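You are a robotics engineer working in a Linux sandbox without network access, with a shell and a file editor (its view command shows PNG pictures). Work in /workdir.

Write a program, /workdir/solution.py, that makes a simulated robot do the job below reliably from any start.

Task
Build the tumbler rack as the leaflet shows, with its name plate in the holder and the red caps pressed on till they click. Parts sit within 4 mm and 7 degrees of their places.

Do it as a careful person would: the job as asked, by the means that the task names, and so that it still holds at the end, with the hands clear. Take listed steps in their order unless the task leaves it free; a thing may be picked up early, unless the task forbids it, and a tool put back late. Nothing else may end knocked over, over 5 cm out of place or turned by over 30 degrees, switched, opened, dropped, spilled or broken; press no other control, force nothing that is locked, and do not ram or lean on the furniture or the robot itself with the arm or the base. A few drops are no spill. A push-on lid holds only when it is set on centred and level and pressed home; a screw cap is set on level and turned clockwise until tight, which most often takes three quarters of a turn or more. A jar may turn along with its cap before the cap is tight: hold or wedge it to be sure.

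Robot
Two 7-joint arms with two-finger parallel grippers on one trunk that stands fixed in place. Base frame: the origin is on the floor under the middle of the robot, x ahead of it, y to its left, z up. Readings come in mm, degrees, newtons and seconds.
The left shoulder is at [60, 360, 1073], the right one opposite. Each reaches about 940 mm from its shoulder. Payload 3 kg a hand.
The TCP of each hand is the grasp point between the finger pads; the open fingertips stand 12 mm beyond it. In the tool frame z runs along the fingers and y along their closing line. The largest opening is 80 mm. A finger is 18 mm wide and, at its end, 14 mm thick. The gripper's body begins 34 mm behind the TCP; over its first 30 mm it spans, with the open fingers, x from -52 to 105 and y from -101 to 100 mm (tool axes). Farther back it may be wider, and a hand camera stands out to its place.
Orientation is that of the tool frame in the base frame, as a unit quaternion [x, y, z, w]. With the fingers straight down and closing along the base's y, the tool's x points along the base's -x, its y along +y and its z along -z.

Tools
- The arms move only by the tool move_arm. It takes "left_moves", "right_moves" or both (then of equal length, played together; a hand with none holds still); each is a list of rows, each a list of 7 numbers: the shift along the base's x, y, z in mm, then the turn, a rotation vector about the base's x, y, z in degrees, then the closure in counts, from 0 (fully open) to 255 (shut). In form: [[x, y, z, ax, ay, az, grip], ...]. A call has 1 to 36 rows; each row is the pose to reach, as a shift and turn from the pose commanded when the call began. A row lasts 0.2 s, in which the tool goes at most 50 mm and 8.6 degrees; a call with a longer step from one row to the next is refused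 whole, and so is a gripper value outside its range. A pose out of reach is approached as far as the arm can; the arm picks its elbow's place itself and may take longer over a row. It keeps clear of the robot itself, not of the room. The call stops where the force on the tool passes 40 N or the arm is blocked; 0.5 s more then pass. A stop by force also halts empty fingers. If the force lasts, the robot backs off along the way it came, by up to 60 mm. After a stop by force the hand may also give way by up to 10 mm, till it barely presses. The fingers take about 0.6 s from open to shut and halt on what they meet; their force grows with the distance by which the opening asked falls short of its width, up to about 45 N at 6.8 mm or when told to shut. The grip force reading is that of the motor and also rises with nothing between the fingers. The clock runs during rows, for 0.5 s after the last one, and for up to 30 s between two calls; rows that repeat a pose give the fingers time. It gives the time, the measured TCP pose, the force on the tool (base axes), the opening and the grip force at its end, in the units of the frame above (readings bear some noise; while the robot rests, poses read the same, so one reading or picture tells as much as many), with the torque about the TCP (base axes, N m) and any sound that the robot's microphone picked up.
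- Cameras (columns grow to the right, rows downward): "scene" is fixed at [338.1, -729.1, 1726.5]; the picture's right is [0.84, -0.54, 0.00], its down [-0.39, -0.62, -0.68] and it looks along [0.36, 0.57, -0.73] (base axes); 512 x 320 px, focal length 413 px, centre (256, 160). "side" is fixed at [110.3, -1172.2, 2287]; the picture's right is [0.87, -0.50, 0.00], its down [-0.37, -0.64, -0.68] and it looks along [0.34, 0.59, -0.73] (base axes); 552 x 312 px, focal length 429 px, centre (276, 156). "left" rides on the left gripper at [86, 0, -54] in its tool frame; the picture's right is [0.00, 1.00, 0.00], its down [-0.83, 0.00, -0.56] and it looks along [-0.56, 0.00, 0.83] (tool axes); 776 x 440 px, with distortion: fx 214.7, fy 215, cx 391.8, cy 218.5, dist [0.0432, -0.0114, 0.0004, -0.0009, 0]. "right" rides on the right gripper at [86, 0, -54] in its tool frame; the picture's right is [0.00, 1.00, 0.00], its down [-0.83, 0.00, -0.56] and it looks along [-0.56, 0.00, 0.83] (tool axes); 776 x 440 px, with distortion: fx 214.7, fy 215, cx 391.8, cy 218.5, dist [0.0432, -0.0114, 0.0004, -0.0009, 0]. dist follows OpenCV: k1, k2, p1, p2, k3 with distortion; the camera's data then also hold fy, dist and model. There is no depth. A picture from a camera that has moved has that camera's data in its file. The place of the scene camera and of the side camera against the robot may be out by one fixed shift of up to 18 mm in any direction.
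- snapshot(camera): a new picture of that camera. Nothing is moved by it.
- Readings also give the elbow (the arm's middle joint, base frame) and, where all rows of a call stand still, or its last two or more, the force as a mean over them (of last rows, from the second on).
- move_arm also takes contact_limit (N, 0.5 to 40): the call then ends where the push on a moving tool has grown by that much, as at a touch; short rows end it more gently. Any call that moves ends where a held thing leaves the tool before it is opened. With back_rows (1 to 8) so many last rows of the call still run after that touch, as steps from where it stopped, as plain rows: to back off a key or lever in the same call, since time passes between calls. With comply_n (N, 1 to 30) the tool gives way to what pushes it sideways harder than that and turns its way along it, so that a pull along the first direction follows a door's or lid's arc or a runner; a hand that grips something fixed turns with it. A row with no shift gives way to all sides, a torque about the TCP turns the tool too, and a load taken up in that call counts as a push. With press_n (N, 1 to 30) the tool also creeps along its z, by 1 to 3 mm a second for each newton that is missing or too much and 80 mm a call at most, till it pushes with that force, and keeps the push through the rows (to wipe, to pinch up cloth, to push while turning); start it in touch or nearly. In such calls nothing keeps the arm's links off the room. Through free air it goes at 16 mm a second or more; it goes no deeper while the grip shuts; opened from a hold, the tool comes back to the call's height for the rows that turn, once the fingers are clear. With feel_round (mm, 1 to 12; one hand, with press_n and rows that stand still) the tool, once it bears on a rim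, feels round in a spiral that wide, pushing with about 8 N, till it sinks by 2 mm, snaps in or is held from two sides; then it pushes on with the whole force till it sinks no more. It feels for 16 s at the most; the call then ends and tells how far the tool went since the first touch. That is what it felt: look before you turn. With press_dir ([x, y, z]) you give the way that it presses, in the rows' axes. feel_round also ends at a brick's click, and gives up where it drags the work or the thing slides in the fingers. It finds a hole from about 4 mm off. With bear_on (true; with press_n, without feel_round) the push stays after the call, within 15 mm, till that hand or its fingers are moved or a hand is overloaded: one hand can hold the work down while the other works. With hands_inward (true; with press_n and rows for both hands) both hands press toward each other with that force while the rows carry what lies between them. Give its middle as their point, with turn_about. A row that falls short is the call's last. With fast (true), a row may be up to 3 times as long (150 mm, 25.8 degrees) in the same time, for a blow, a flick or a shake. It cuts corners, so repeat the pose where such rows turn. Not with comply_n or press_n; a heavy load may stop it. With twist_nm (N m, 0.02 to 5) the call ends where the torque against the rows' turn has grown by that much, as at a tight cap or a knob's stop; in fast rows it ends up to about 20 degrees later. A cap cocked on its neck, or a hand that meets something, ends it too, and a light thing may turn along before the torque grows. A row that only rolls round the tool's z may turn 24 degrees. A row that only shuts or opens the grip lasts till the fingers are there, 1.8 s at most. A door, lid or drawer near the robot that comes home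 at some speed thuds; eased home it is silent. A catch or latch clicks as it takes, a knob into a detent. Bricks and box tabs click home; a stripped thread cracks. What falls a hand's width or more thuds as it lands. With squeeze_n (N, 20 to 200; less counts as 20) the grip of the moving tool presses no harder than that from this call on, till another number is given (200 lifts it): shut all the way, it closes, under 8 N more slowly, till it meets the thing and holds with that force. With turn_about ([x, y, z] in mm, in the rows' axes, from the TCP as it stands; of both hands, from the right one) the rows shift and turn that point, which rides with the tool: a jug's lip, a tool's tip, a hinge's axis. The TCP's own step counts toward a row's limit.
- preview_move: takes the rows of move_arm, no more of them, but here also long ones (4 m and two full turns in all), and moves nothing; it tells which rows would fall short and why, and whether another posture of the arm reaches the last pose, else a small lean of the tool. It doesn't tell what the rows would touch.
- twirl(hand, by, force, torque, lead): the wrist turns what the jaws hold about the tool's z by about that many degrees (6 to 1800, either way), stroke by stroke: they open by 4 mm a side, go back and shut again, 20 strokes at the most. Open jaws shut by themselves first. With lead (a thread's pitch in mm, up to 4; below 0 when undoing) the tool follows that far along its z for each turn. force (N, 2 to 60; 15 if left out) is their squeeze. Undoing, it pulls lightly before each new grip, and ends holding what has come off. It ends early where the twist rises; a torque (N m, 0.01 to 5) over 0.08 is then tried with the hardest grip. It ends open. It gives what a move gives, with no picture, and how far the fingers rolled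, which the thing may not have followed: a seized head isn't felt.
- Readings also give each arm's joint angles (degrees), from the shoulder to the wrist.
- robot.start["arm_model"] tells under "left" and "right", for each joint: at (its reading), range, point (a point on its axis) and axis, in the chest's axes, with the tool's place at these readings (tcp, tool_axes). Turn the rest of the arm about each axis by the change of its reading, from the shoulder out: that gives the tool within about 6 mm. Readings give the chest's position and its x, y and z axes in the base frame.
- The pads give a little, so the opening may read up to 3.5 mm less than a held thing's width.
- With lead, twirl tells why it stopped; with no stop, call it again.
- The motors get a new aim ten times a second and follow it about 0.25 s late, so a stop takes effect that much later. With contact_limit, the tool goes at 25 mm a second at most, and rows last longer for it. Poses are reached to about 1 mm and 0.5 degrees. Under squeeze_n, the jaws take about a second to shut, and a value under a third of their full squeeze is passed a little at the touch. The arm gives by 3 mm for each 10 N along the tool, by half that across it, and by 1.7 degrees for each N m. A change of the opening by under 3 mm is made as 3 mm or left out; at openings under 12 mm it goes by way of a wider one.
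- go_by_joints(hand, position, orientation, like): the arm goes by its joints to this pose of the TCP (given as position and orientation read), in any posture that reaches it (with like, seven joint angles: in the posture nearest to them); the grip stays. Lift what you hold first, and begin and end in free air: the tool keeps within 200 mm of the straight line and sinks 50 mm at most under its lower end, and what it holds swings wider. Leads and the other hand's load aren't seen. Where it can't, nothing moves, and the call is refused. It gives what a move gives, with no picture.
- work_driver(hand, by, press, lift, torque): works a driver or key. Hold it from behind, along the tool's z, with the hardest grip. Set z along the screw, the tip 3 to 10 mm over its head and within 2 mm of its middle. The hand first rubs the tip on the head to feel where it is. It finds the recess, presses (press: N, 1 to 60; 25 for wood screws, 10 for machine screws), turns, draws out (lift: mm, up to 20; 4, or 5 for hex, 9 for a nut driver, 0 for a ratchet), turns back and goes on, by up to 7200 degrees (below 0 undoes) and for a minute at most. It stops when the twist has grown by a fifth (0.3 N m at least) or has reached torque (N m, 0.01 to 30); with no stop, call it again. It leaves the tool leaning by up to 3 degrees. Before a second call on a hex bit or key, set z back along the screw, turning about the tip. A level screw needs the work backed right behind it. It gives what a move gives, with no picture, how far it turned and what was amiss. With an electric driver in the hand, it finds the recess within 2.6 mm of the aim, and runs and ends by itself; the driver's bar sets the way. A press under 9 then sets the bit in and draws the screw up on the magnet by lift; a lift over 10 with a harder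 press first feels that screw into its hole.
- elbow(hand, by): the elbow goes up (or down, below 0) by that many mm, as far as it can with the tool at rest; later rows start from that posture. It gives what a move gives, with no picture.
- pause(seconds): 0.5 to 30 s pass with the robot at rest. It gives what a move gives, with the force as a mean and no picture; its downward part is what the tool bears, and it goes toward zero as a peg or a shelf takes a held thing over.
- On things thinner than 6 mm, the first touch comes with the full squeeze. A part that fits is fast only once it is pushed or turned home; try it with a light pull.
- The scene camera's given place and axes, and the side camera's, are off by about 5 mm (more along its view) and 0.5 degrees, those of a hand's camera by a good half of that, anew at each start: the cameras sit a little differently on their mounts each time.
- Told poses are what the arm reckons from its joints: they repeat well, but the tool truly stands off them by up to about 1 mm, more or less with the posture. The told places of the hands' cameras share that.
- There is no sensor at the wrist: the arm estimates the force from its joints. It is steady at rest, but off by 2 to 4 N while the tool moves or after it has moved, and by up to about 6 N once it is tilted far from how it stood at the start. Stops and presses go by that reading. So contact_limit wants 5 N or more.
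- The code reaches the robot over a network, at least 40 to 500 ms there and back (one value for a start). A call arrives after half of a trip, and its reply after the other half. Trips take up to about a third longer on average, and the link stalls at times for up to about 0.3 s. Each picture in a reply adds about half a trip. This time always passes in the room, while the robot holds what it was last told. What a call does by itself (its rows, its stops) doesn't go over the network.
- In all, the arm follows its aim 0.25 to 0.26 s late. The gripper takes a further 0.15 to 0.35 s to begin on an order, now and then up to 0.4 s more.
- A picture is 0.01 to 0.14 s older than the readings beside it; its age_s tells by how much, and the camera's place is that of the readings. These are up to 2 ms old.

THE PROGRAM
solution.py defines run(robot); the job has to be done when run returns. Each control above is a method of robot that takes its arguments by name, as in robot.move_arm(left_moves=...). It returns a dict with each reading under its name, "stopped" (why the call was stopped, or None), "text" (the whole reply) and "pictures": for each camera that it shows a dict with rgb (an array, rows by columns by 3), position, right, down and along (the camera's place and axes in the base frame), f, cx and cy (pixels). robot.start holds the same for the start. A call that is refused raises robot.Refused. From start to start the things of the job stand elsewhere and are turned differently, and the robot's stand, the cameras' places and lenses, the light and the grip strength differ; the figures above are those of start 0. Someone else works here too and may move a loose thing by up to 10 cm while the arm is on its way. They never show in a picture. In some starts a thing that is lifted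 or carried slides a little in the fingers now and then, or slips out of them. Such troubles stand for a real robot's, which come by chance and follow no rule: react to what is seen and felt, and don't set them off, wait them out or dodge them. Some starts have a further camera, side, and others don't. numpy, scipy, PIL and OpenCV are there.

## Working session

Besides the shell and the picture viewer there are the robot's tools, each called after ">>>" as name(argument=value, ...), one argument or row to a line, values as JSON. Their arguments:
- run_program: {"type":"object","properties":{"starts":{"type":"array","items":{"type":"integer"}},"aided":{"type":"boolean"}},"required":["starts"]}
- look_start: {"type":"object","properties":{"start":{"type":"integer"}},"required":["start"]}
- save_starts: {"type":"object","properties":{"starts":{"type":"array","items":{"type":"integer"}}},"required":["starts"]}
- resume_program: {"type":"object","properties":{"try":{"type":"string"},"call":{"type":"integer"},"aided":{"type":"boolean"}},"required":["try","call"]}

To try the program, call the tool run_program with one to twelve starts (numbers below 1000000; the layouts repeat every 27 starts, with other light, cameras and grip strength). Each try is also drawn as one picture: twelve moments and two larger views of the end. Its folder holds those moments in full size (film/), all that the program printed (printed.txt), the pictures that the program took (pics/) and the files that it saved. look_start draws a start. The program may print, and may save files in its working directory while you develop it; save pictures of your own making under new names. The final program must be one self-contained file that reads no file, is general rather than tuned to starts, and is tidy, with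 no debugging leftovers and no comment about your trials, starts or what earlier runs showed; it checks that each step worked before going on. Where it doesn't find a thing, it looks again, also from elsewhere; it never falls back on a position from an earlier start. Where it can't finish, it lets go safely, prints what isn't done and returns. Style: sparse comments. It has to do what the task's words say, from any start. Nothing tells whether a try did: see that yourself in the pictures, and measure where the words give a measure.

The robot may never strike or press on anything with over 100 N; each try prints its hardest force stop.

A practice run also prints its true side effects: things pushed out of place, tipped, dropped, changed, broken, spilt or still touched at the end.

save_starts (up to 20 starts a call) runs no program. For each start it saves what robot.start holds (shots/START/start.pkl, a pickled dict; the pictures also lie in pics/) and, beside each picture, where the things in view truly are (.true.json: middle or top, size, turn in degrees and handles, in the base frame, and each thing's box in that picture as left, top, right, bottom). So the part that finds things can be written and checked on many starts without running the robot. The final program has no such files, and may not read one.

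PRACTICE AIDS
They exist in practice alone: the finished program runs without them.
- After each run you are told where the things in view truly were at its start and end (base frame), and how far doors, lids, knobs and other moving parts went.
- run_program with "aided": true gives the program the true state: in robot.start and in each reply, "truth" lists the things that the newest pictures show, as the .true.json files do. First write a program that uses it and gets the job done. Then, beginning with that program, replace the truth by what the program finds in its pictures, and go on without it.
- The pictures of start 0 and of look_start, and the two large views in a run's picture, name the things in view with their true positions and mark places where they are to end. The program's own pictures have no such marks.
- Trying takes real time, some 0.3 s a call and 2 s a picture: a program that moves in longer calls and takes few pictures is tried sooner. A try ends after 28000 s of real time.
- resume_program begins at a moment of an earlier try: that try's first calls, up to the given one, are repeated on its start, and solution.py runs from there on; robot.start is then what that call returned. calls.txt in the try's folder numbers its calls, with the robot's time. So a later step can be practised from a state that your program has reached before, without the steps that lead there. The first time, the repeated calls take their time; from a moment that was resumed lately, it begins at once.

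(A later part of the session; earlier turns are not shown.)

```bash
cd /workdir; cat src/60_scene.py
```

```text
# ---------------------------------------------------------------- what is where

class Part:
    def __init__(self, shape, pose):
        self.shape, self.pose = shape, pose

    @property
    def boxes(self):
        return placed(self.pose, self.shape.boxes)

    @property
    def middle(self):
        return apply(self.pose, self.shape.middle)


class Seat(Part):
    """A part's place in the floor's frame; depth is the way from its first touch to home."""

    def __init__(self, shape, depth, x, y, z, yaw=0.0):
        super().__init__(shape, upright(x, y, z, yaw))
        self.depth, self.filled, self.tries = depth, False, 0

    def misfit(self, pose):
        return norm(apply(pose, self.shape.middle) - self.middle) + np.radians(tilt_of(pose)) * self.shape.high[0] / 2

    def holds(self, pose):
        """Whether a part so posed is at least partly in this seat."""
        off = pose[:3, 3] - self.pose[:3, 3]
        return norm(off[:2]) < 8 and -4 < off[2] < self.depth and tilt_of(pose) < 20


def lies_over(points, pose, shape):
    return (abs(apply(inv(pose), points)[..., :2]) < shape.high[:2]).all(-1)


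def rack_seats():
    foot = FLOOR_TOP - TENON
    return ([Seat(PLATE, TENON, -142, 0, foot, 90)]
            + [Seat(POST, TENON, x, y, foot) for x, y in square(POST_PITCH)]
            + [Seat(WALL, 80, x, y, FLOOR_TOP, 90 * bool(x)) for x, y in fourfold([(POST_PITCH, 0)])]
            + [Seat(LOWER, 79, x, 0, FLOOR_TOP, 90) for x in (-NOTCH, NOTCH)]
            + [Seat(UPPER, 79, 0, y, FLOOR_TOP) for y in (-NOTCH, NOTCH)]
            + [Seat(CAP, PEG_TOP - POST_TOP, x, y, foot + POST_TOP) for x, y in square(POST_PITCH)])


# What stands on the mats, in a mat's frame, and the furniture, from the table's front right corner.
PANEL_SLOTS = [shift(0, 31 * (k - 3.5), MAT_TOP) for k in range(8)]
PLATE_SLOT = upright(-90, 0, MAT_TOP, 90)
COMBS = join(box(x - 9, x + 9, -117, 117, 0, 28) for x in (-74, 74))
NESTS = join([box(77, 103, y - 13, y + 13, 0, 26.5) for y in (-93, -31, 31, 93)] + [box(-98, -82, -26, 26, 0, 22)])
TABLE_TOP = box(0, 800, 0, 1250, -60, 0)
LAUNDRY = box(290, 590, -330, -25, 0, 150)
FURNITURE = join([box(275, 600, -200, 23, 0, 86), box(330, 560, -200, -60, 0, 180), box(30, 520, 1010, 1250, 0, 50),
                  placed(shift(x=412) @ turn(Y * 30), box(0, 10, 280, 800, 0, 330))])


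class Scene:
    def __init__(self, arms):
        self.arms = arms
        self.mounts = dict.fromkeys(HANDS, MOUNT)
        self.seats, self.loose, self.mats = rack_seats(), [], {}
        self.floor = self.corner = None
        self.panel_lost = False  # it might be standing on top of the rack
        self.rack_missed = 0  # in how many pictures in a row

    @property
    def ground(self):
        return join([placed(self.corner, TABLE_TOP)] + [placed(mat, MAT.boxes) for mat in self.mats.values()])

    @property
    def fixtures(self):
        return join(map(placed, (self.mats["left"], self.mats["right"], self.corner), (COMBS, NESTS, FURNITURE)))

    def look(self, hand):
        picture = self.arms.robot.snapshot(camera=hand)["pictures"][hand]
        tool = self.arms.tool(hand)
        fingers = placed(tool, grown(hand_boxes(self.arms.gap(hand) + 4)[:10], 2))
        view = View(picture, tool @ self.mounts[hand], join([fingers, self.arms.boxes(OTHER[hand])]))
        view.hand, view.tool = hand, tool
        LOG.view(view, self)  # DEV
        return view

    def level(self, points):
        on_mat = sum(lies_over(points, mat, MAT) for mat in self.mats.values())
        return TABLE + np.maximum(FLOOR_TOP * lies_over(points, self.floor, FLOOR), MAT_TOP * on_mat)

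    def rack(self):
        """The floor with the parts that sit on it."""
        parts = [seat for seat in self.seats if seat.filled]
        return Shape("rack", "tan", [FLOOR.edges, HOLDER.edges] + [placed_edges(p.pose, p.shape.edges) for p in parts],
                     [FLOOR.boxes] + [p.boxes for p in parts])

    def rack_boxes(self):
        return placed(self.floor, join([FLOOR.boxes] + [seat.boxes for seat in self.seats if seat.filled]))

    def work_place(self):
        """Where the floor is best built on: squared up, as near as it is borne, and between the mats."""
        pose = upright(0, 0, self.floor[2, 3], 90 * round(yaw_of(self.floor) / 90))
        outline = apply(pose, corners(FLOOR.boxes))
        right = apply(self.mats["right"], corners(MAT.boxes))[:, 1].max() - outline[:, 1].min() + 14
        left = apply(self.mats["left"], corners(MAT.boxes))[:, 1].min() - outline[:, 1].max() - 14
        x = self.corner[0, 3] + 12 - min(apply(pose, seat.middle)[0] for seat in self.seats)
        return shift(x, np.clip(0, right, left) if right < left else (right + left) / 2) @ pose

    def parts(self, without=None):
        seated = [Part(s.shape, self.floor @ s.pose) for s in self.seats if s.filled and s is not without]
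        return [Part(FLOOR, self.floor)] + seated + [part for part in self.loose if part is not without]

    def screens(self, without=None):
        return join([self.fixtures] + [part.boxes for part in self.parts(without)])

    def obstacles(self):
        if self.corner is None:
            return NO_BOXES
        return join([self.ground, self.screens()] + [placed(self.floor, box(-150, 150, -150, 150, 0, 195))] * self.panel_lost)

    def open_seats(self, shape):
        return [seat for seat in self.seats if seat.shape is shape and not seat.filled]

    def at_hand(self, shape):
        return [part for part in self.loose if part.shape is shape]

    def missing(self, shape):
        return len(self.open_seats(shape)) - len(self.at_hand(shape))

    def map_table(self, views):
        """Finds the floor, the mats and the table's corner, and sets the cameras right by the floor."""
        fits = [(view, find_floor(view)) for view in views]
        fits = [(view, fit.pose) for view, fit in fits if fit.score > 0.68 and fit.count > 300]
        if any(sum(view.hand == hand for view, _ in fits) < 2 for hand in HANDS):
            raise Setback("the rack floor is not found")
        fits = [(view, pose @ turn(Z * 90 * round(wrap(yaw_of(fits[0][1]) - yaw_of(pose)) / 90))) for view, pose in fits]
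        sides = [turn(Z * yaw) for yaw in (0, 90, 180, 270)]
        scores = [sum(Fit(HOLDER, pose @ side, [view], (0.5, 0.5, 0.5, 0.1, 0.1, 0.1), reaches=(2,)).score ** 2
                      for view, pose in fits) for side in sides]
        LOG('holder', np.array(scores))  # DEV
        side = sides[int(np.argmax(scores))]
        self.mounts, self.floor, misfit = calibrate([(v.hand, v.tool, inv(v.camera) @ pose @ side) for v, pose in fits])
        if misfit > 6 or max(scores) < 1.3 * sorted(scores)[-2]:
            raise Setback("the pictures of the rack floor do not agree")
        for view in views:
            view.camera = view.tool @ self.mounts[view.hand]
        for hand, side in SIDE.items():
            fit = find_mat(views, sorted((0, 640 * side)), placed(self.floor, FLOOR.boxes))
            LOG('mat', fit.pose, fit.score)  # DEV
            if fit.score < 0.3:
                raise Setback(f"the {hand} mat is not found")
            self.mats[hand] = fit.pose
        self.corner = shift(*find_table_corner(views, self.mats["right"][1, 3] - [400, 140]), TABLE)

    def follow_mats(self, views):
        """Notes where a mat and the parts on it now lie if it has been pushed."""
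        screens = join(part.boxes for part in self.parts())
        for hand, mat in self.mats.items():
            known = Fit(MAT, mat, views, (1, 1, 0.1, 0.01, 0.01, 0.3), screens, (2,))
            found = find_mat(views, mat[1, 3] + [-260, 260], screens)
            LOG('  mat', hand, known.score, known.count, found.score, step_between(mat, found.pose))  # DEV
            if min(known.count, found.count) > 150 and found.score > known.score + 0.1 and close_to(found.pose, mat, 120, 20):
                self.mats[hand] = found.pose
                for part in self.loose:
                    if lies_over(part.middle, mat, MAT):
                        part.pose = found.pose @ inv(mat) @ part.pose

    def clashes(self, shape, pose, slack):
        """The known parts that the shape would run into; on the rack, panels of different kinds may interlock."""
        return [part for part in self.parts() if clearance(placed(pose, shape.boxes), part.boxes) < -slack
                and (part in self.loose or part.shape is shape or not (shape in PANELS and part.shape in PANELS))]

    def has_room(self, shape, pose, slack):
        """Whether the shape could be there, given that loose parts of other shapes may have been pushed aside."""
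        return (clearance(placed(pose, shape.boxes), self.ground) > -slack
                and all(part in self.loose and part.shape is not shape for part in self.clashes(shape, pose, slack)))

    def accept(self, shape, fit, views, least=0.5):
        """Notes a fitted part as loose or as sitting in a seat, if the fit is to be believed."""
        part = Part(shape, right_way_up(fit.pose, views) if shape is CAP else fit.pose)
        if shape is PLATE and not close_to(part.pose, self.mats["right"] @ PLATE_SLOT, 6, 5):
            name = lettering(part.pose, views, self.screens())
            part.pose = part.pose @ PLATE.swung(Y * 180 * (name < 0))
            least = 0.68 if abs(name) > 0.015 else np.inf
        seats = [seat for seat in self.open_seats(shape) if seat.holds(inv(self.floor) @ part.pose)]
        clashes = self.clashes(shape, fit.pose, 4)
        plain = fit.score + coloured(shape, fit.pose, views, self.screens()) > 1.55 and fit.count > 120
        room = self.has_room(shape, fit.pose, 8) if plain else self.has_room(shape, fit.pose, 4) and not clashes
        good = fit.score > least and fit.count > 30 and is_there(shape, fit, views, self.screens()) and bool(seats or room)
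        LOG('  found' if good else '  not', shape.name, part.pose, fit.score, fit.count, coloured(shape, fit.pose, views, self.screens()), len(seats), [p.shape.name for p in clashes])  # DEV
        if good and seats and shape is not CAP and seats[0].misfit(inv(self.floor) @ part.pose) < 3:
            seats[0].filled = True
        elif good:
            later = STEPS[STEPS.index(shape) + 1:]
            self.loose = [other for other in self.loose if other not in clashes or other.shape not in later] + [part]
        return good

    def find_in_stands(self, views):
        views = {hand: sorted(views, key=lambda view: norm(view.eye - mat[:3, 3]))[:3] for hand, mat in self.mats.items()}
        slots = [self.mats["left"] @ slot for slot in PANEL_SLOTS]
        for slot in slots:
            others = join(placed(other, WALL.boxes) for other in slots if other is not slot)
            shape = max(PANELS, key=lambda s: coloured(s, slot, views["left"], others))
            if self.missing(shape) > 0 and not self.clashes(shape, slot, 1):
                fit = polished(shape, lambda pose: Fit(shape, pose, views["left"], (4, 3, 1, 1, 0.5, 2), others, (3, 2)),
                               [slot], (0, 1))
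                self.accept(shape, fit, views["left"], 0.38)
        if self.missing(PLATE) > 0:
            guesses = [self.mats["right"] @ PLATE_SLOT @ shift(y=y) for y in (-3, 0, 3)]
            self.accept(PLATE, fit_loose(PLATE, guesses, views["right"], self.screens(), self.level), views["right"])

    def evidence(self, shape, view):
        """Per pixel: a vote on a further part of this shape, and the distance up to which it holds."""
        screens = self.screens()
        if shape is PLATE:
            furniture = grown(placed(self.corner, FURNITURE), 8)
            image = white_evidence(view, self.ground[:1], join([self.ground[1:], screens]), furniture)
        else:
            same = [part.boxes for part in self.parts() if part.shape is shape] + [placed(self.corner, LAUNDRY)] * (shape is CAP)
            image = colour_evidence(view, shape.colour, join(same))
        if shape in (POST, PLATE):
            grid, bare = grid_seen(view, self.floor)
            image[view.shows(placed(self.floor, grown(FLOOR.boxes, 1))) & ~grid & ((image > 0) | (shape is POST))] = 0
            image[bare] = -1
        return np.dstack([cv2.GaussianBlur(np.float32(image), (0, 0), 1.2), view.distances(join([view.screens, screens])) + 6])

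    def find_scattered(self, shape, views, around, radius):
        space = apply(self.corner, lattice((0, 0, 0), (470, 1120, 170 if shape in PANELS else 130), 5.0).reshape(-1, 3))
        space = space[norm(space[:, :2] - around[:2]) < radius]
        space = space[~inside(space, grown(placed(self.corner, FURNITURE), [8, 8, 50]))]
        while self.missing(shape) > 0:
            screens = self.screens()
            images = [self.evidence(shape, view) for view in views]
            poses = [pose for group in likely_poses(shape, views, images, space, self.level)
                     for pose in [p for p in group if self.has_room(shape, p, 10 + shape.size[2] / 2)
                                  and coloured(shape, p, views, screens) > 0.4][:2]]
            fits = [best_fit(Fit(shape, guess, views, (4, 4, 4, 4, 4, 8), screens, (4, 2))
                             for guess in variants(shape, pose, self.level)) for pose in poses]
            fits = sorted((fit for fit in fits if fit.count > 30 and self.has_room(shape, fit.pose, 8)), key=lambda fit: -fit.score)
            finals = (best_fit(fit_loose(shape, [end], views, screens, self.level) for end in either_end(shape, fit.pose))
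                      for fit in fits[:3])
            if not any(self.accept(shape, fit, views) for fit in finals):
                return

    def forget_absent(self, views):
        for part in list(self.loose):
            screens = self.screens(part)
            seen = sum(view.sees(apply(part.pose, part.shape.skin), screens)[1].mean() for view in views)
            if seen > 0.5 and coloured(part.shape, part.pose, views, screens) < 0.25:
                LOG('  forget', part.shape.name, part.pose)  # DEV
                self.loose.remove(part)

    def register(self, view, point, screens=NO_BOXES):
        """The floor's pose as this picture has it, most exact near the point."""
        rack = self.rack()
        screens = join([screens] + [part.boxes for part in self.loose])

        def fit_from(pose):
            return Fit(rack, pose, [view], (3, 3, 1.5, 0.2, 0.2, 1), screens, frame=shift(*point))

        fit = fit_from(self.floor)
        if fit.count < 25:
            LOG('  register blind')  # DEV
            return self.floor
        if len(self.open_seats(WALL)) > 2:
            fit = on_right_bars(fit_from, fit)
        enough = 0.62
        if fit.score < enough:
            enough = np.clip(1.55 * np.median([fit_from(shift(*off) @ self.floor).score for off in circle(14, 5)]), 0.42, enough)
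            fit = best_fit([fit] + [fit_from(shift(*off) @ self.floor) for off in circle(2, 4)])
        if fit.score < enough:
            found = find_floor(view, rack, yaw_of(self.floor)).pose
            fit = polished(rack, fit_from, [fit.pose, upright(*found[:2, 3], TABLE, yaw_of(found))], (0, 1, 5))
            enough = max(enough, 0.52)
        LOG('  register', view.hand, fit.score, enough, fit.count, step_between(self.floor, fit.pose))  # DEV
        self.rack_missed = self.rack_missed + 1 if fit.score < enough else 0
        if self.rack_missed:
            raise Setback("the rack is not seen")
        at = apply(inv(fit.pose), point)
        self.floor = upright(*point[:2], TABLE, yaw_of(fit.pose)) @ shift(*-at[:2])
        return fit.pose

    def align(self, view, point, screens=NO_BOXES):
        """Sets a picture's camera right by the rack."""
        seen = self.register(view, point, screens)
        view.camera = self.floor @ inv(seen) @ view.camera
        return view

    def confirm(self, view, part):
        """Measures a loose part anew, or forgets it if it is no longer there."""
        screens = self.screens(part)
        lean = 0.7 if norm(step_between(part.pose, rested(part.shape, part.pose, self.level))) < 4 else 2

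        def fit_from(pose):
            return Fit(part.shape, pose, [view], (2.5, 2.5, 1, lean, lean, 4), screens, frame=shift(*part.middle))

        fit = best_fit(fit_from(shift(*off) @ part.pose) for off in [(0, 0), *circle(3, 4)])
        LOG('  confirm', part.shape.name, fit.score, fit.count, coloured(part.shape, fit.pose, [view], screens), step_between(part.pose, fit.pose))  # DEV
        if not is_there(part.shape, fit, [view], screens):
            self.loose.remove(part)
            raise Setback(f"the {part.shape.name} is no longer where it was")
        part.pose = fit.pose

    def inspect(self, views, seat):
        """The part as it sits at a seat, and by how much it is out of place; None if there is none."""
        def fit_from(pose, slack=(1, 1, 3, 2, 2, 2)):
            return Fit(shape, pose, views, slack, screens, (4, 2), pose)

        shape, screens, home = seat.shape, self.screens(seat), self.floor @ seat.pose
        seated = best_fit(fit_from(home @ shift(y=y), (1, 1, 0.5, 1, 0.4, 1)) for y in (0, -1, 1))
        fit = polished(shape, fit_from, [raised(home, z) for z in np.arange(0, seat.depth + 5, 5)], (2, 3, 4))
        LOG('  seated', seated.score, 'free', fit.score, step_between(home, fit.pose))  # DEV
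        fit = seated if seated.score > fit.score - 0.12 else fit
        off = step_between(home @ shift(*shape.middle), fit.pose @ shift(*shape.middle))  # DEV
        LOG('  inspect', shape.name, fit.score, fit.count, coloured(shape, fit.pose, views, screens), off)  # DEV
        if is_there(shape, fit, views, screens):
            return Part(shape, fit.pose), seat.misfit(inv(self.floor) @ fit.pose)
        return None, np.inf
```

```bash
cd /workdir; cat src/70_plan.py
```

```text
# ---------------------------------------------------------------- planning

Grasp = collections.namedtuple("Grasp", "pose width opening cost")  # pose: the tool in the part's frame
Plan = collections.namedtuple("Plan", "hand part grasp seat target next_grasp", defaults=[None] * 3)
STAND_OFF = 55


def skimming(point, heading, pitch):
    """A tool pose above the point, with the lowest corner of its fingertips at that height."""
    return raised(tool_at(point, heading, pitch), 15.3 * np.cos(np.radians(abs(pitch) - 36.2)))


def post_grasps():
    holds = ((82, 0, 22, 0), (82, 0, 12, 1), (91, 0, 9, 3), (80, 5, 16, 2), (78, 11, 10, 4),
             (58, 4, 16, 3), (58, 11, 10, 4), (30, 4, 16, 4), (34, 11, 10, 5))  # height, set back, play, cost
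    skews = ((0, 28, 0), (45, 39.6, 3), (25, 37.2, 6), (65, 37.2, 6))  # heading, width, cost
    for side, pitch in itertools.product(range(0, 360, 90), [*range(-70, 71, 10), *wrap(np.arange(90, 271, 20))]):
        for (z, back, play, cost), (skew, width, extra) in itertools.product(holds, skews):
            yield Grasp(tool_at((0, 0, z), side + skew, pitch) @ shift(z=-back), width, width + play,
                        cost + extra + min(abs(pitch), 90) / 30 + (pitch < 0))
        if abs(pitch) > 80:
            yield Grasp(tool_at((0, 0, 4), side, pitch) @ shift(z=-3), 16, 30, 10)


def cap_grasps():
    for heading, pitch, (rise, opening) in itertools.product(
            range(0, 360, 15), (0, 10, 20, 28, 38, -20, -30, -35, -40, -45, -52), ((1.5, 52), (1.5, 42), (3.2, 44))):
        cost = abs(pitch) / 15 + (pitch < 0) + rise / 2 + (opening < 50)
        yield Grasp(CAP.swung(X * 180) @ skimming((0, 0, rise), heading, pitch), 34, opening, cost + 4)
        for back in (0, 3.5, 6.5) if abs(pitch) > 25 and opening > 42 else (0,):
            yield Grasp(turn(Z * heading) @ skimming((-back * np.sign(pitch), 0, rise), 0, pitch), 34, opening, cost + back ** 2 / 16)
    for heading, back in itertools.product(range(0, 360, 15), (3, 8)):
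        for pitch in (-120, -90, -60, 60, 90, 120):
            yield Grasp(tool_at((0, 0, 6), heading, pitch) @ shift(z=-back), 34, 46, 4 + back / 4)
        for roll in (-90, 90):
            yield Grasp(tool_at(CAP.middle, heading, 90) @ upright(0, 0, -back - 5, roll), 15, 25, 5 + back / 4)


def span_grasps(shape, spots, heading, pitches):
    """Grasps of a flat part from edge to edge, for when it lies on a face."""
    width = shape.size[0 if heading else 2]
    depths = [(0, 0.6 - shape.high[1], 2), (0, -7, 1), (0, -13, 0)]  # skew, depth of the fingertips, cost
    depths += [(skew * side, depth, cost) for side in (-1, 1)
               for skew, depth, cost in ((5, -4, 3), (10, -7, 3), (10, -14, 1), (16, -11, 4), (16, -18, 2))]
    for face, (x, z), about, pitch, (skew, depth, cost) in itertools.product((-90, 90), spots, (0, 180), pitches, depths):
        frame = shift(x, 0, z) @ turn(X * face) @ turn(Z * (heading + about)) @ turn(X * skew)
        yield Grasp(frame @ skimming((0, 0, depth), 0, pitch), width, width + 8, 3 + cost + abs(pitch) / 20 + abs(x) / 18)


def plate_grasps():
    for (heading, width), pitch in itertools.product(((0, 5), (90, 60), (180, 5), (270, 60)), range(-60, 61, 10)):
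        yield Grasp(tool_at((0, 0, 42), heading, pitch), width, width + 16, abs(pitch) / 12 + width / 30)
    for heading, pitch in itertools.product((0, 180), range(0, 360, 20)):
        yield Grasp(tool_at(PLATE.middle, heading, pitch) @ shift(z=-23), 5, 17, 5)
    yield from span_grasps(PLATE, ((0, 25), (-16, 25), (16, 25)), 0, (0, -20, 20, -35, 35))
    yield from span_grasps(PLATE, ((0, 11), (0, 25), (0, 35)), 90, (0, -20, 20, -35, 35, -45, 45))


def panel_grasps(shape):
    width, top = shape.size[1:]
    for x, heading, pitch in itertools.product((0, -18, 18, -60, 60), (0, 180), range(-40, 41, 10)):
        yield Grasp(tool_at((x, 0, top - 10 + abs(pitch) / 10), heading, pitch), width, 16, abs(pitch) / 12 + abs(x) / 25)
    for point, heading, pitch in itertools.product(face_band(104, 3, top - 3, 26), (0, 180), range(0, 360, 22)):
        yield Grasp(tool_at(point, heading, pitch), width, 16, 5 + abs(point[0]) / 40)
    yield from span_grasps(shape, [(x, top / 2) for x in (0, -18, 18, -58, 58, -77, 77, -96, 96)], 0, (0, -20, 20, -35, 35))


@functools.cache
def grasps(shape):
    """The ways to hold a shape, best first."""
    found = panel_grasps(shape) if shape in PANELS else {POST: post_grasps, CAP: cap_grasps, PLATE: plate_grasps}[shape]()
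    palm = hand_boxes(OPEN)[8:]
    return sorted((g for g in found if clearance(placed(g.pose, palm), shape.boxes, 3) > 2), key=lambda g: g.cost)


def from_above(grasp):
    return grasp.pose[2, 2] < -0.15


def ways_round(shape):
    return [turn(Z * yaw) for yaw in range(0, 360, shape.period or 15)]


def way_out(tool):
    """The direction in which open fingers best leave what lies between them."""
    closing = tool[:3, 1]
    return unit(Z - closing * closing[2]) if abs(closing[2]) < 0.7 and tool[2, 2] < -0.1 else -tool[:3, 2]


def swept(tool, gap, direction):
    return join(placed(moved(tool, direction * by), hand_boxes(gap)) for by in (0, 12, 30, STAND_OFF))


def strain(hand, tool):
    """What a tool pose costs the arm; infinite where it is out of reach."""
    reach = spare_reach(hand, tool)
    if reach < 5 or tool[2, 2] > 0.2 or reach > 400:
        return np.inf
    twist, roll = wrist_angles(hand, tool)
    return 25 / (reach + 3) + 25 / (164 - abs(roll)) + (twist / 90) ** 4 if abs(roll) < 156 and twist < 120 else np.inf


def fingertip_at(point, heading, lean):
    """A tool pose whose shut fingertips touch the point from above."""
    tool = moved(tool_at(point, heading), np.r_[0, 0, 0, lean])
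    return tool @ shift(*np.clip(20 * tool[2, :3], -1, 1) * (9, 12, 12.3))


def route(hand, start, goal, body, things, laden):
    """Rows that lead over the things to a goal; a load is kept low, if need be by a way round."""
    def over(vias):
        poses = np.array([start] + way(hand, [start, *vias, goal], 9, 2.6))
        lowest = np.full(len(poses), min(start[2, 3], goal[2, 3])) if low else poses[:, 2, 3].copy()
        poses[:, 2, 3], heights = 0, lowest.copy()
        boxes = np.array([placed(pose, body) for pose in poses])
        blocked = np.arange(len(poses))
        while len(blocked) and heights.max() < 1100:
            lifted = boxes[blocked]
            lifted[:, :, 0, 2] += heights[blocked, None]
            blocked = blocked[clearances(join(lifted), things, margin).reshape(len(blocked), -1).min(1) < margin]
            heights[blocked] += 8
        heights[[0, -1]] = np.maximum(heights[[0, -1]], (start[2, 3], goal[2, 3]))
        apart = abs(np.subtract.outer(*[np.arange(len(poses))] * 2))
        poses[:, 2, 3] = (heights - 15 * np.maximum(apart - 3, 0)).max(1)
        strained = vias and max(strain(hand, pose) for pose in poses) == np.inf
        return np.inf if strained else (poses[:, 2, 3] - lowest + 40).sum(), list(poses)

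    stride, margin = (28, 14) if laden else (45, 22)
    low = laden and max(start[2, 2], goal[2, 2]) < -0.6
    if close_to(start, goal, 15, 8):
        return way(hand, [start, goal])
    halfway = way(hand, [start, goal], 5, 2)
    halfway = halfway[len(halfway) // 2]
    detours = [[moved(halfway, np.r_[x - halfway[0, 3], y, 0])] for x in (640, 720, 800) for y in (-90, 0, 90)]
    poses = min(map(over, [[], *detours] if low else [[]]), key=lambda option: option[0])[1]
    rows = poses[:1]
    for pose, following in zip(poses[1:], poses[2:]):
        if not close_to(rows[-1], following, stride, 8):
            rows.append(pose)
    return halting(hand, [start, poses[0]], stride) + rows[1:] + poses[-1:] * 2 + way(hand, [poses[-1], goal], stride)


def cheapest(branches, limit=np.inf):
    """The cheapest plan, with its cost, in a tree whose forks are iterators of (added cost, branch)."""
    order = itertools.count()
    queue = [(0.0, next(order), branches)]
    while queue:
        cost, _, branch = heapq.heappop(queue)
        if isinstance(branch, Plan):
            return cost, branch
        for extra, further in branch:
            if cost + extra < limit:
                heapq.heappush(queue, (cost + extra, next(order), further))
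    return np.inf, None


class Planner:
    """Finds how to get a part to a seat: straight, by way of the table, or by way of the other hand."""

    def __init__(self, scene, shape, shunned):
        self.scene, self.shape, self.shunned = scene, shape, shunned
        self.solid, self.things = join([scene.ground, scene.rack_boxes()]), join([scene.ground, scene.screens()])
        self.others = functools.cache(lambda part: join([scene.fixtures] + [p.boxes for p in scene.loose if p is not part]))
        self.free_seats, self.spots, self.takers, self.pushers = map(
            functools.cache, (self.find_seats, self.find_spots, self.find_takers, self.find_pushers))

    def effort(self, hand, tool):
        return strain(hand, tool) + 8 * sum(close_to(tool, pose, 10, 14) for pose in self.shunned[hand])

    def crowding(self, boxes, part):
        if clearance(boxes, self.solid, 2) < 0.3:
            return np.inf
        room = clearance(boxes, self.others(part), 12)
        return (12 - room) ** 2 / 30 if room > 0.5 else np.inf

    def cramp(self, hand, *tools):
        """The cost of bringing the forearm near to things."""
        room = clearance(join(wrist_boxes(hand, tool) for tool in tools), self.things, 28)
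        return 28 - room if room > 4 else np.inf

    def picks(self, parts, then):
        def reach(plan):
            tool = plan.part.pose @ plan.grasp.pose
            yield self.effort(plan.hand, tool), room(plan, tool)

        def room(plan, tool):
            boxes = join([swept(tool, plan.grasp.opening, way_out(tool)), swept(tool, plan.grasp.width, Z)])
            yield self.crowding(boxes, plan.part) + self.cramp(plan.hand, tool), then(plan)

        for part, hand, grasp in itertools.product(parts, HANDS, grasps(self.shape)):
            yield grasp.cost, reach(Plan(hand, part, grasp))

    def hardship(self, parts):
        """The cost of just taking up the easiest of the parts."""
        return cheapest(self.picks(parts, lambda plan: [(0, plan)]))[0]

    def openings(self):
        """The first moves; parts that have fallen on the rack come before the others."""
        parts = self.scene.at_hand(self.shape)
        rack = placed(self.scene.floor, box(-140, 140, -140, 140, 0, 200))
        fallen = [part for part in parts if clearance(part.boxes, rack) < 0]
        return [(0, self.moves(fallen)), (200, self.moves([part for part in parts if part not in fallen]))]

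    def moves(self, parts):
        """To take one of the parts, or to shove one that lies badly."""
        lying = [part for part in parts if self.shape is CAP or abs(part.pose[2, 2]) < 0.8]
        hardship = self.hardship(parts)
        shove = cheapest(self.shoves(lying), hardship - 3)[1] if hardship > 9 else None
        yield 0, shove or self.picks(parts, self.onward)
        yield 100, self.shoves(lying if hardship < np.inf else [])

    def onward(self, plan):
        yield 0, self.to_seats(plan)
        yield 5, self.to_spots(plan)
        yield 12, self.to_other_hand(plan)

    def to_place(self, plan, seat, pose):
        def room(target):
            tool = target @ plan.grasp.pose
            cost = self.crowding(swept(tool, plan.grasp.width + 14, Z), plan.part) + self.cramp(plan.hand, tool)
            yield cost, plan._replace(seat=seat, target=target)

        for target in pose @ ways_round(self.shape) if from_above(plan.grasp) else ():
            swing = abs(wrap(yaw_of(target @ inv(plan.part.pose))))
            yield self.effort(plan.hand, target @ plan.grasp.pose) + swing / 200, room(target)

    def to_seats(self, plan):
        for rank, seat in enumerate(self.free_seats(plan.part)):
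            yield 7 * rank ** 0.5, self.to_place(plan, seat, self.scene.floor @ seat.pose)

    def to_spots(self, plan):
        for cost, spot in self.spots(plan.part):
            yield cost, self.to_place(plan, None, spot)

    def find_seats(self, part):
        """The open seats that no other loose part lies across, the farthest first."""
        floor, home = self.scene.floor, SHOULDER["left" if self.shape in PANELS else "right"]
        seats = [seat for seat in self.scene.open_seats(self.shape)
                 if clearance(placed(floor, grown(seat.boxes, seat.depth * Z)), self.others(part)) > -1]
        return sorted(seats, key=lambda seat: -norm(apply(floor, seat.middle) - home))

    def find_spots(self, part):
        """Free places to stand a part on, each with the cost of taking it on from there."""
        scene, shape = self.scene, self.shape
        spots = []
        for x, y in [(0, 0), *itertools.product((-112, -75, -40, 10), (-290, -240, -195, 190, 240))]:
            middle = scene.floor[:3, 3] + (x, y, 0)
            levels = scene.level(middle + CORNERS * 22)
            for yaw in {POST: (0, 30, 60), CAP: (0,)}.get(shape, ()):
                spot = upright(*middle[:2], levels[0], yaw_of(scene.floor) + yaw)
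                if not np.ptp(levels) and clearance(placed(spot, grown(shape.boxes, [22, 22, -1])), scene.screens()) > 0:
                    near_edge = (x < -50) * shape.size[2] / 15
                    spots.append((cheapest(self.picks([Part(shape, spot)], self.to_seats), 25)[0] + near_edge, spot))
        return spots

    def find_takers(self, hand, part):
        """The grasps with which a hand may take a part over, each with the cost of going on with it."""
        takers = [(grasp.cost + cheapest(self.to_seats(Plan(hand, part, grasp)))[0], grasp)
                  for grasp in itertools.islice(filter(from_above, grasps(self.shape)), 100)]
        return sorted((taker for taker in takers if taker[0] < np.inf), key=lambda taker: taker[0])

    def to_other_hand(self, plan):
        def room(grasp):
            return swept(grasp.pose, min(grasp.width + 20, OPEN), -grasp.pose[:3, 2])

        giver = room(plan.grasp)
        takers = (taker for taker in self.takers(OTHER[plan.hand], plan.part) if clearance(giver, room(taker[1]), 9) > 8)
        for cost, grasp in itertools.islice(takers, 4):
            yield cost, self.meetings(plan._replace(next_grasp=grasp))

    def find_pushers(self, part):
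        """The ways to set shut fingertips on a part, best first."""
        length = 28 * X if self.shape is CAP else part.pose[:3, self.shape.size.argmax()] * self.shape.size.max()
        leans = [-pitch * turn(Z * toward)[:3, 1] for pitch in (15, 24, 31, 38, 48) for toward in (-70, -30, 0, 30, 70)] + [0 * Y]
        pushers = []
        for share in (0, -0.25, 0.25):
            above = part.middle + share * length + 300 * Z
            point = above - Z * free_sight(above, -Z[None], part.boxes)
            for hand, heading, lean in itertools.product(HANDS, range(0, 360, 15), leans):
                tool = fingertip_at(point, heading, lean)
                cost = self.effort(hand, tool) + 4 * abs(share) + norm(lean) / 20
                if cost < np.inf and self.crowding(swept(tool, 0, Z), part) < np.inf:
                    pushers.append((cost, hand, tool))
        return sorted(pushers, key=lambda pusher: pusher[0])

    def shoves(self, parts):
        """Plans that drag a part under the fingertips to where it can be taken."""
        def slide(part, step):
            up = upmost_axis(part.pose)
            steps = np.linspace(0, 1, int(norm(step) / 12) + 2)[:, None] * step
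            underside = corners(part.boxes)[:, 2].max() - abs(up @ part.pose[:3, :3]) @ self.shape.size - TABLE
            climbs = np.clip(steps @ up / -up[2], 0, MAT_TOP * (underside > MAT_TOP + 1))[:, None] * Z
            things = join([self.solid, self.others(part)])
            path = join(placed(moved(part.pose, by), self.shape.boxes) for by in steps + climbs)
            if (clearances(things, path, 0) > clearances(things, part.boxes, 0) - 1.5).all():
                for cost, hand, tool in self.pushers(part)[:1]:
                    yield cost, prospects(part, steps, cost)

        def prospects(part, steps, least):
            target = moved(part.pose, steps[-1])
            flat = rested(self.shape, target, self.scene.level)
            after = Part(self.shape, flat if clearance(placed(flat, self.shape.boxes), self.solid) > -2 else target)
            cost, plan = cheapest((cost, push(Plan(hand, part, Grasp(inv(part.pose) @ tool, 0, 0, 0), target=target), steps))
                                  for cost, hand, tool in self.pushers(part)[:150])
            if plan:
                yield cost - least, ease(plan, after)

        def push(plan, steps):
            tools = [moved(plan.part.pose @ plan.grasp.pose, by) for by in steps]
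            if strain(plan.hand, tools[-1]) < np.inf:
                boxes = join(placed(tool, hand_boxes(0)) for tool in tools)
                yield self.crowding(boxes, plan.part) + self.cramp(plan.hand, *tools) / 3, plan

        def ease(plan, after):
            scene = copy.copy(self.scene)
            scene.loose = [part for part in scene.loose if part is not plan.part]
            yield min(Planner(scene, self.shape, self.shunned).hardship([after]) / 3, 10 + abs(after.middle[0] - 680) / 10), plan

        for part, heading, distance in itertools.product(parts, range(0, 360, 15), (20, 35, 60, 100, 150, 200)):
            step = turn(Z * heading)[:3, 0] * distance
            if (apply(inv(self.scene.corner), part.middle + step)[:2] > 35).all() and (part.middle + step)[0] < 920:
                yield distance / (12 if self.shape is CAP else 50), slide(part, step)

    def meetings(self, plan):
        """Poses in the air at which both hands can hold the part, each coming from its own side."""
        def room(target):
            limbs = [join([placed(target @ pose, hand_boxes(OPEN)[8:]), arm_boxes(hand, target @ pose)]) for hand, pose in holds.items()]
            if clearance(*limbs) > 5 and clearance(join(limbs + [placed(target, self.shape.boxes)]), things) > 25:
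                yield 0, plan._replace(target=target)

        holds = {plan.hand: plan.grasp.pose, OTHER[plan.hand]: plan.next_grasp.pose}
        things = self.scene.screens(plan.part)
        square_on = shift(*-self.shape.middle)
        between = apply(holds["left"], -207 * Z) - apply(holds["right"], -207 * Z)
        square_on = turn(Rotation.align_vectors([Y], [between])[0].as_rotvec(degrees=True)) @ square_on
        y = self.scene.floor[1, 3] - (0 if self.shape in PANELS else 200)
        for z, yaw, roll in itertools.product((950, 1030), (0, -30, 30), range(0, 360, 20)):
            target = upright(680, y, z, yaw) @ turn(Y * roll) @ square_on
            yield sum(self.effort(hand, target @ pose) + 1 + (target @ pose)[2, 2] for hand, pose in holds.items()) / 3, room(target)
```

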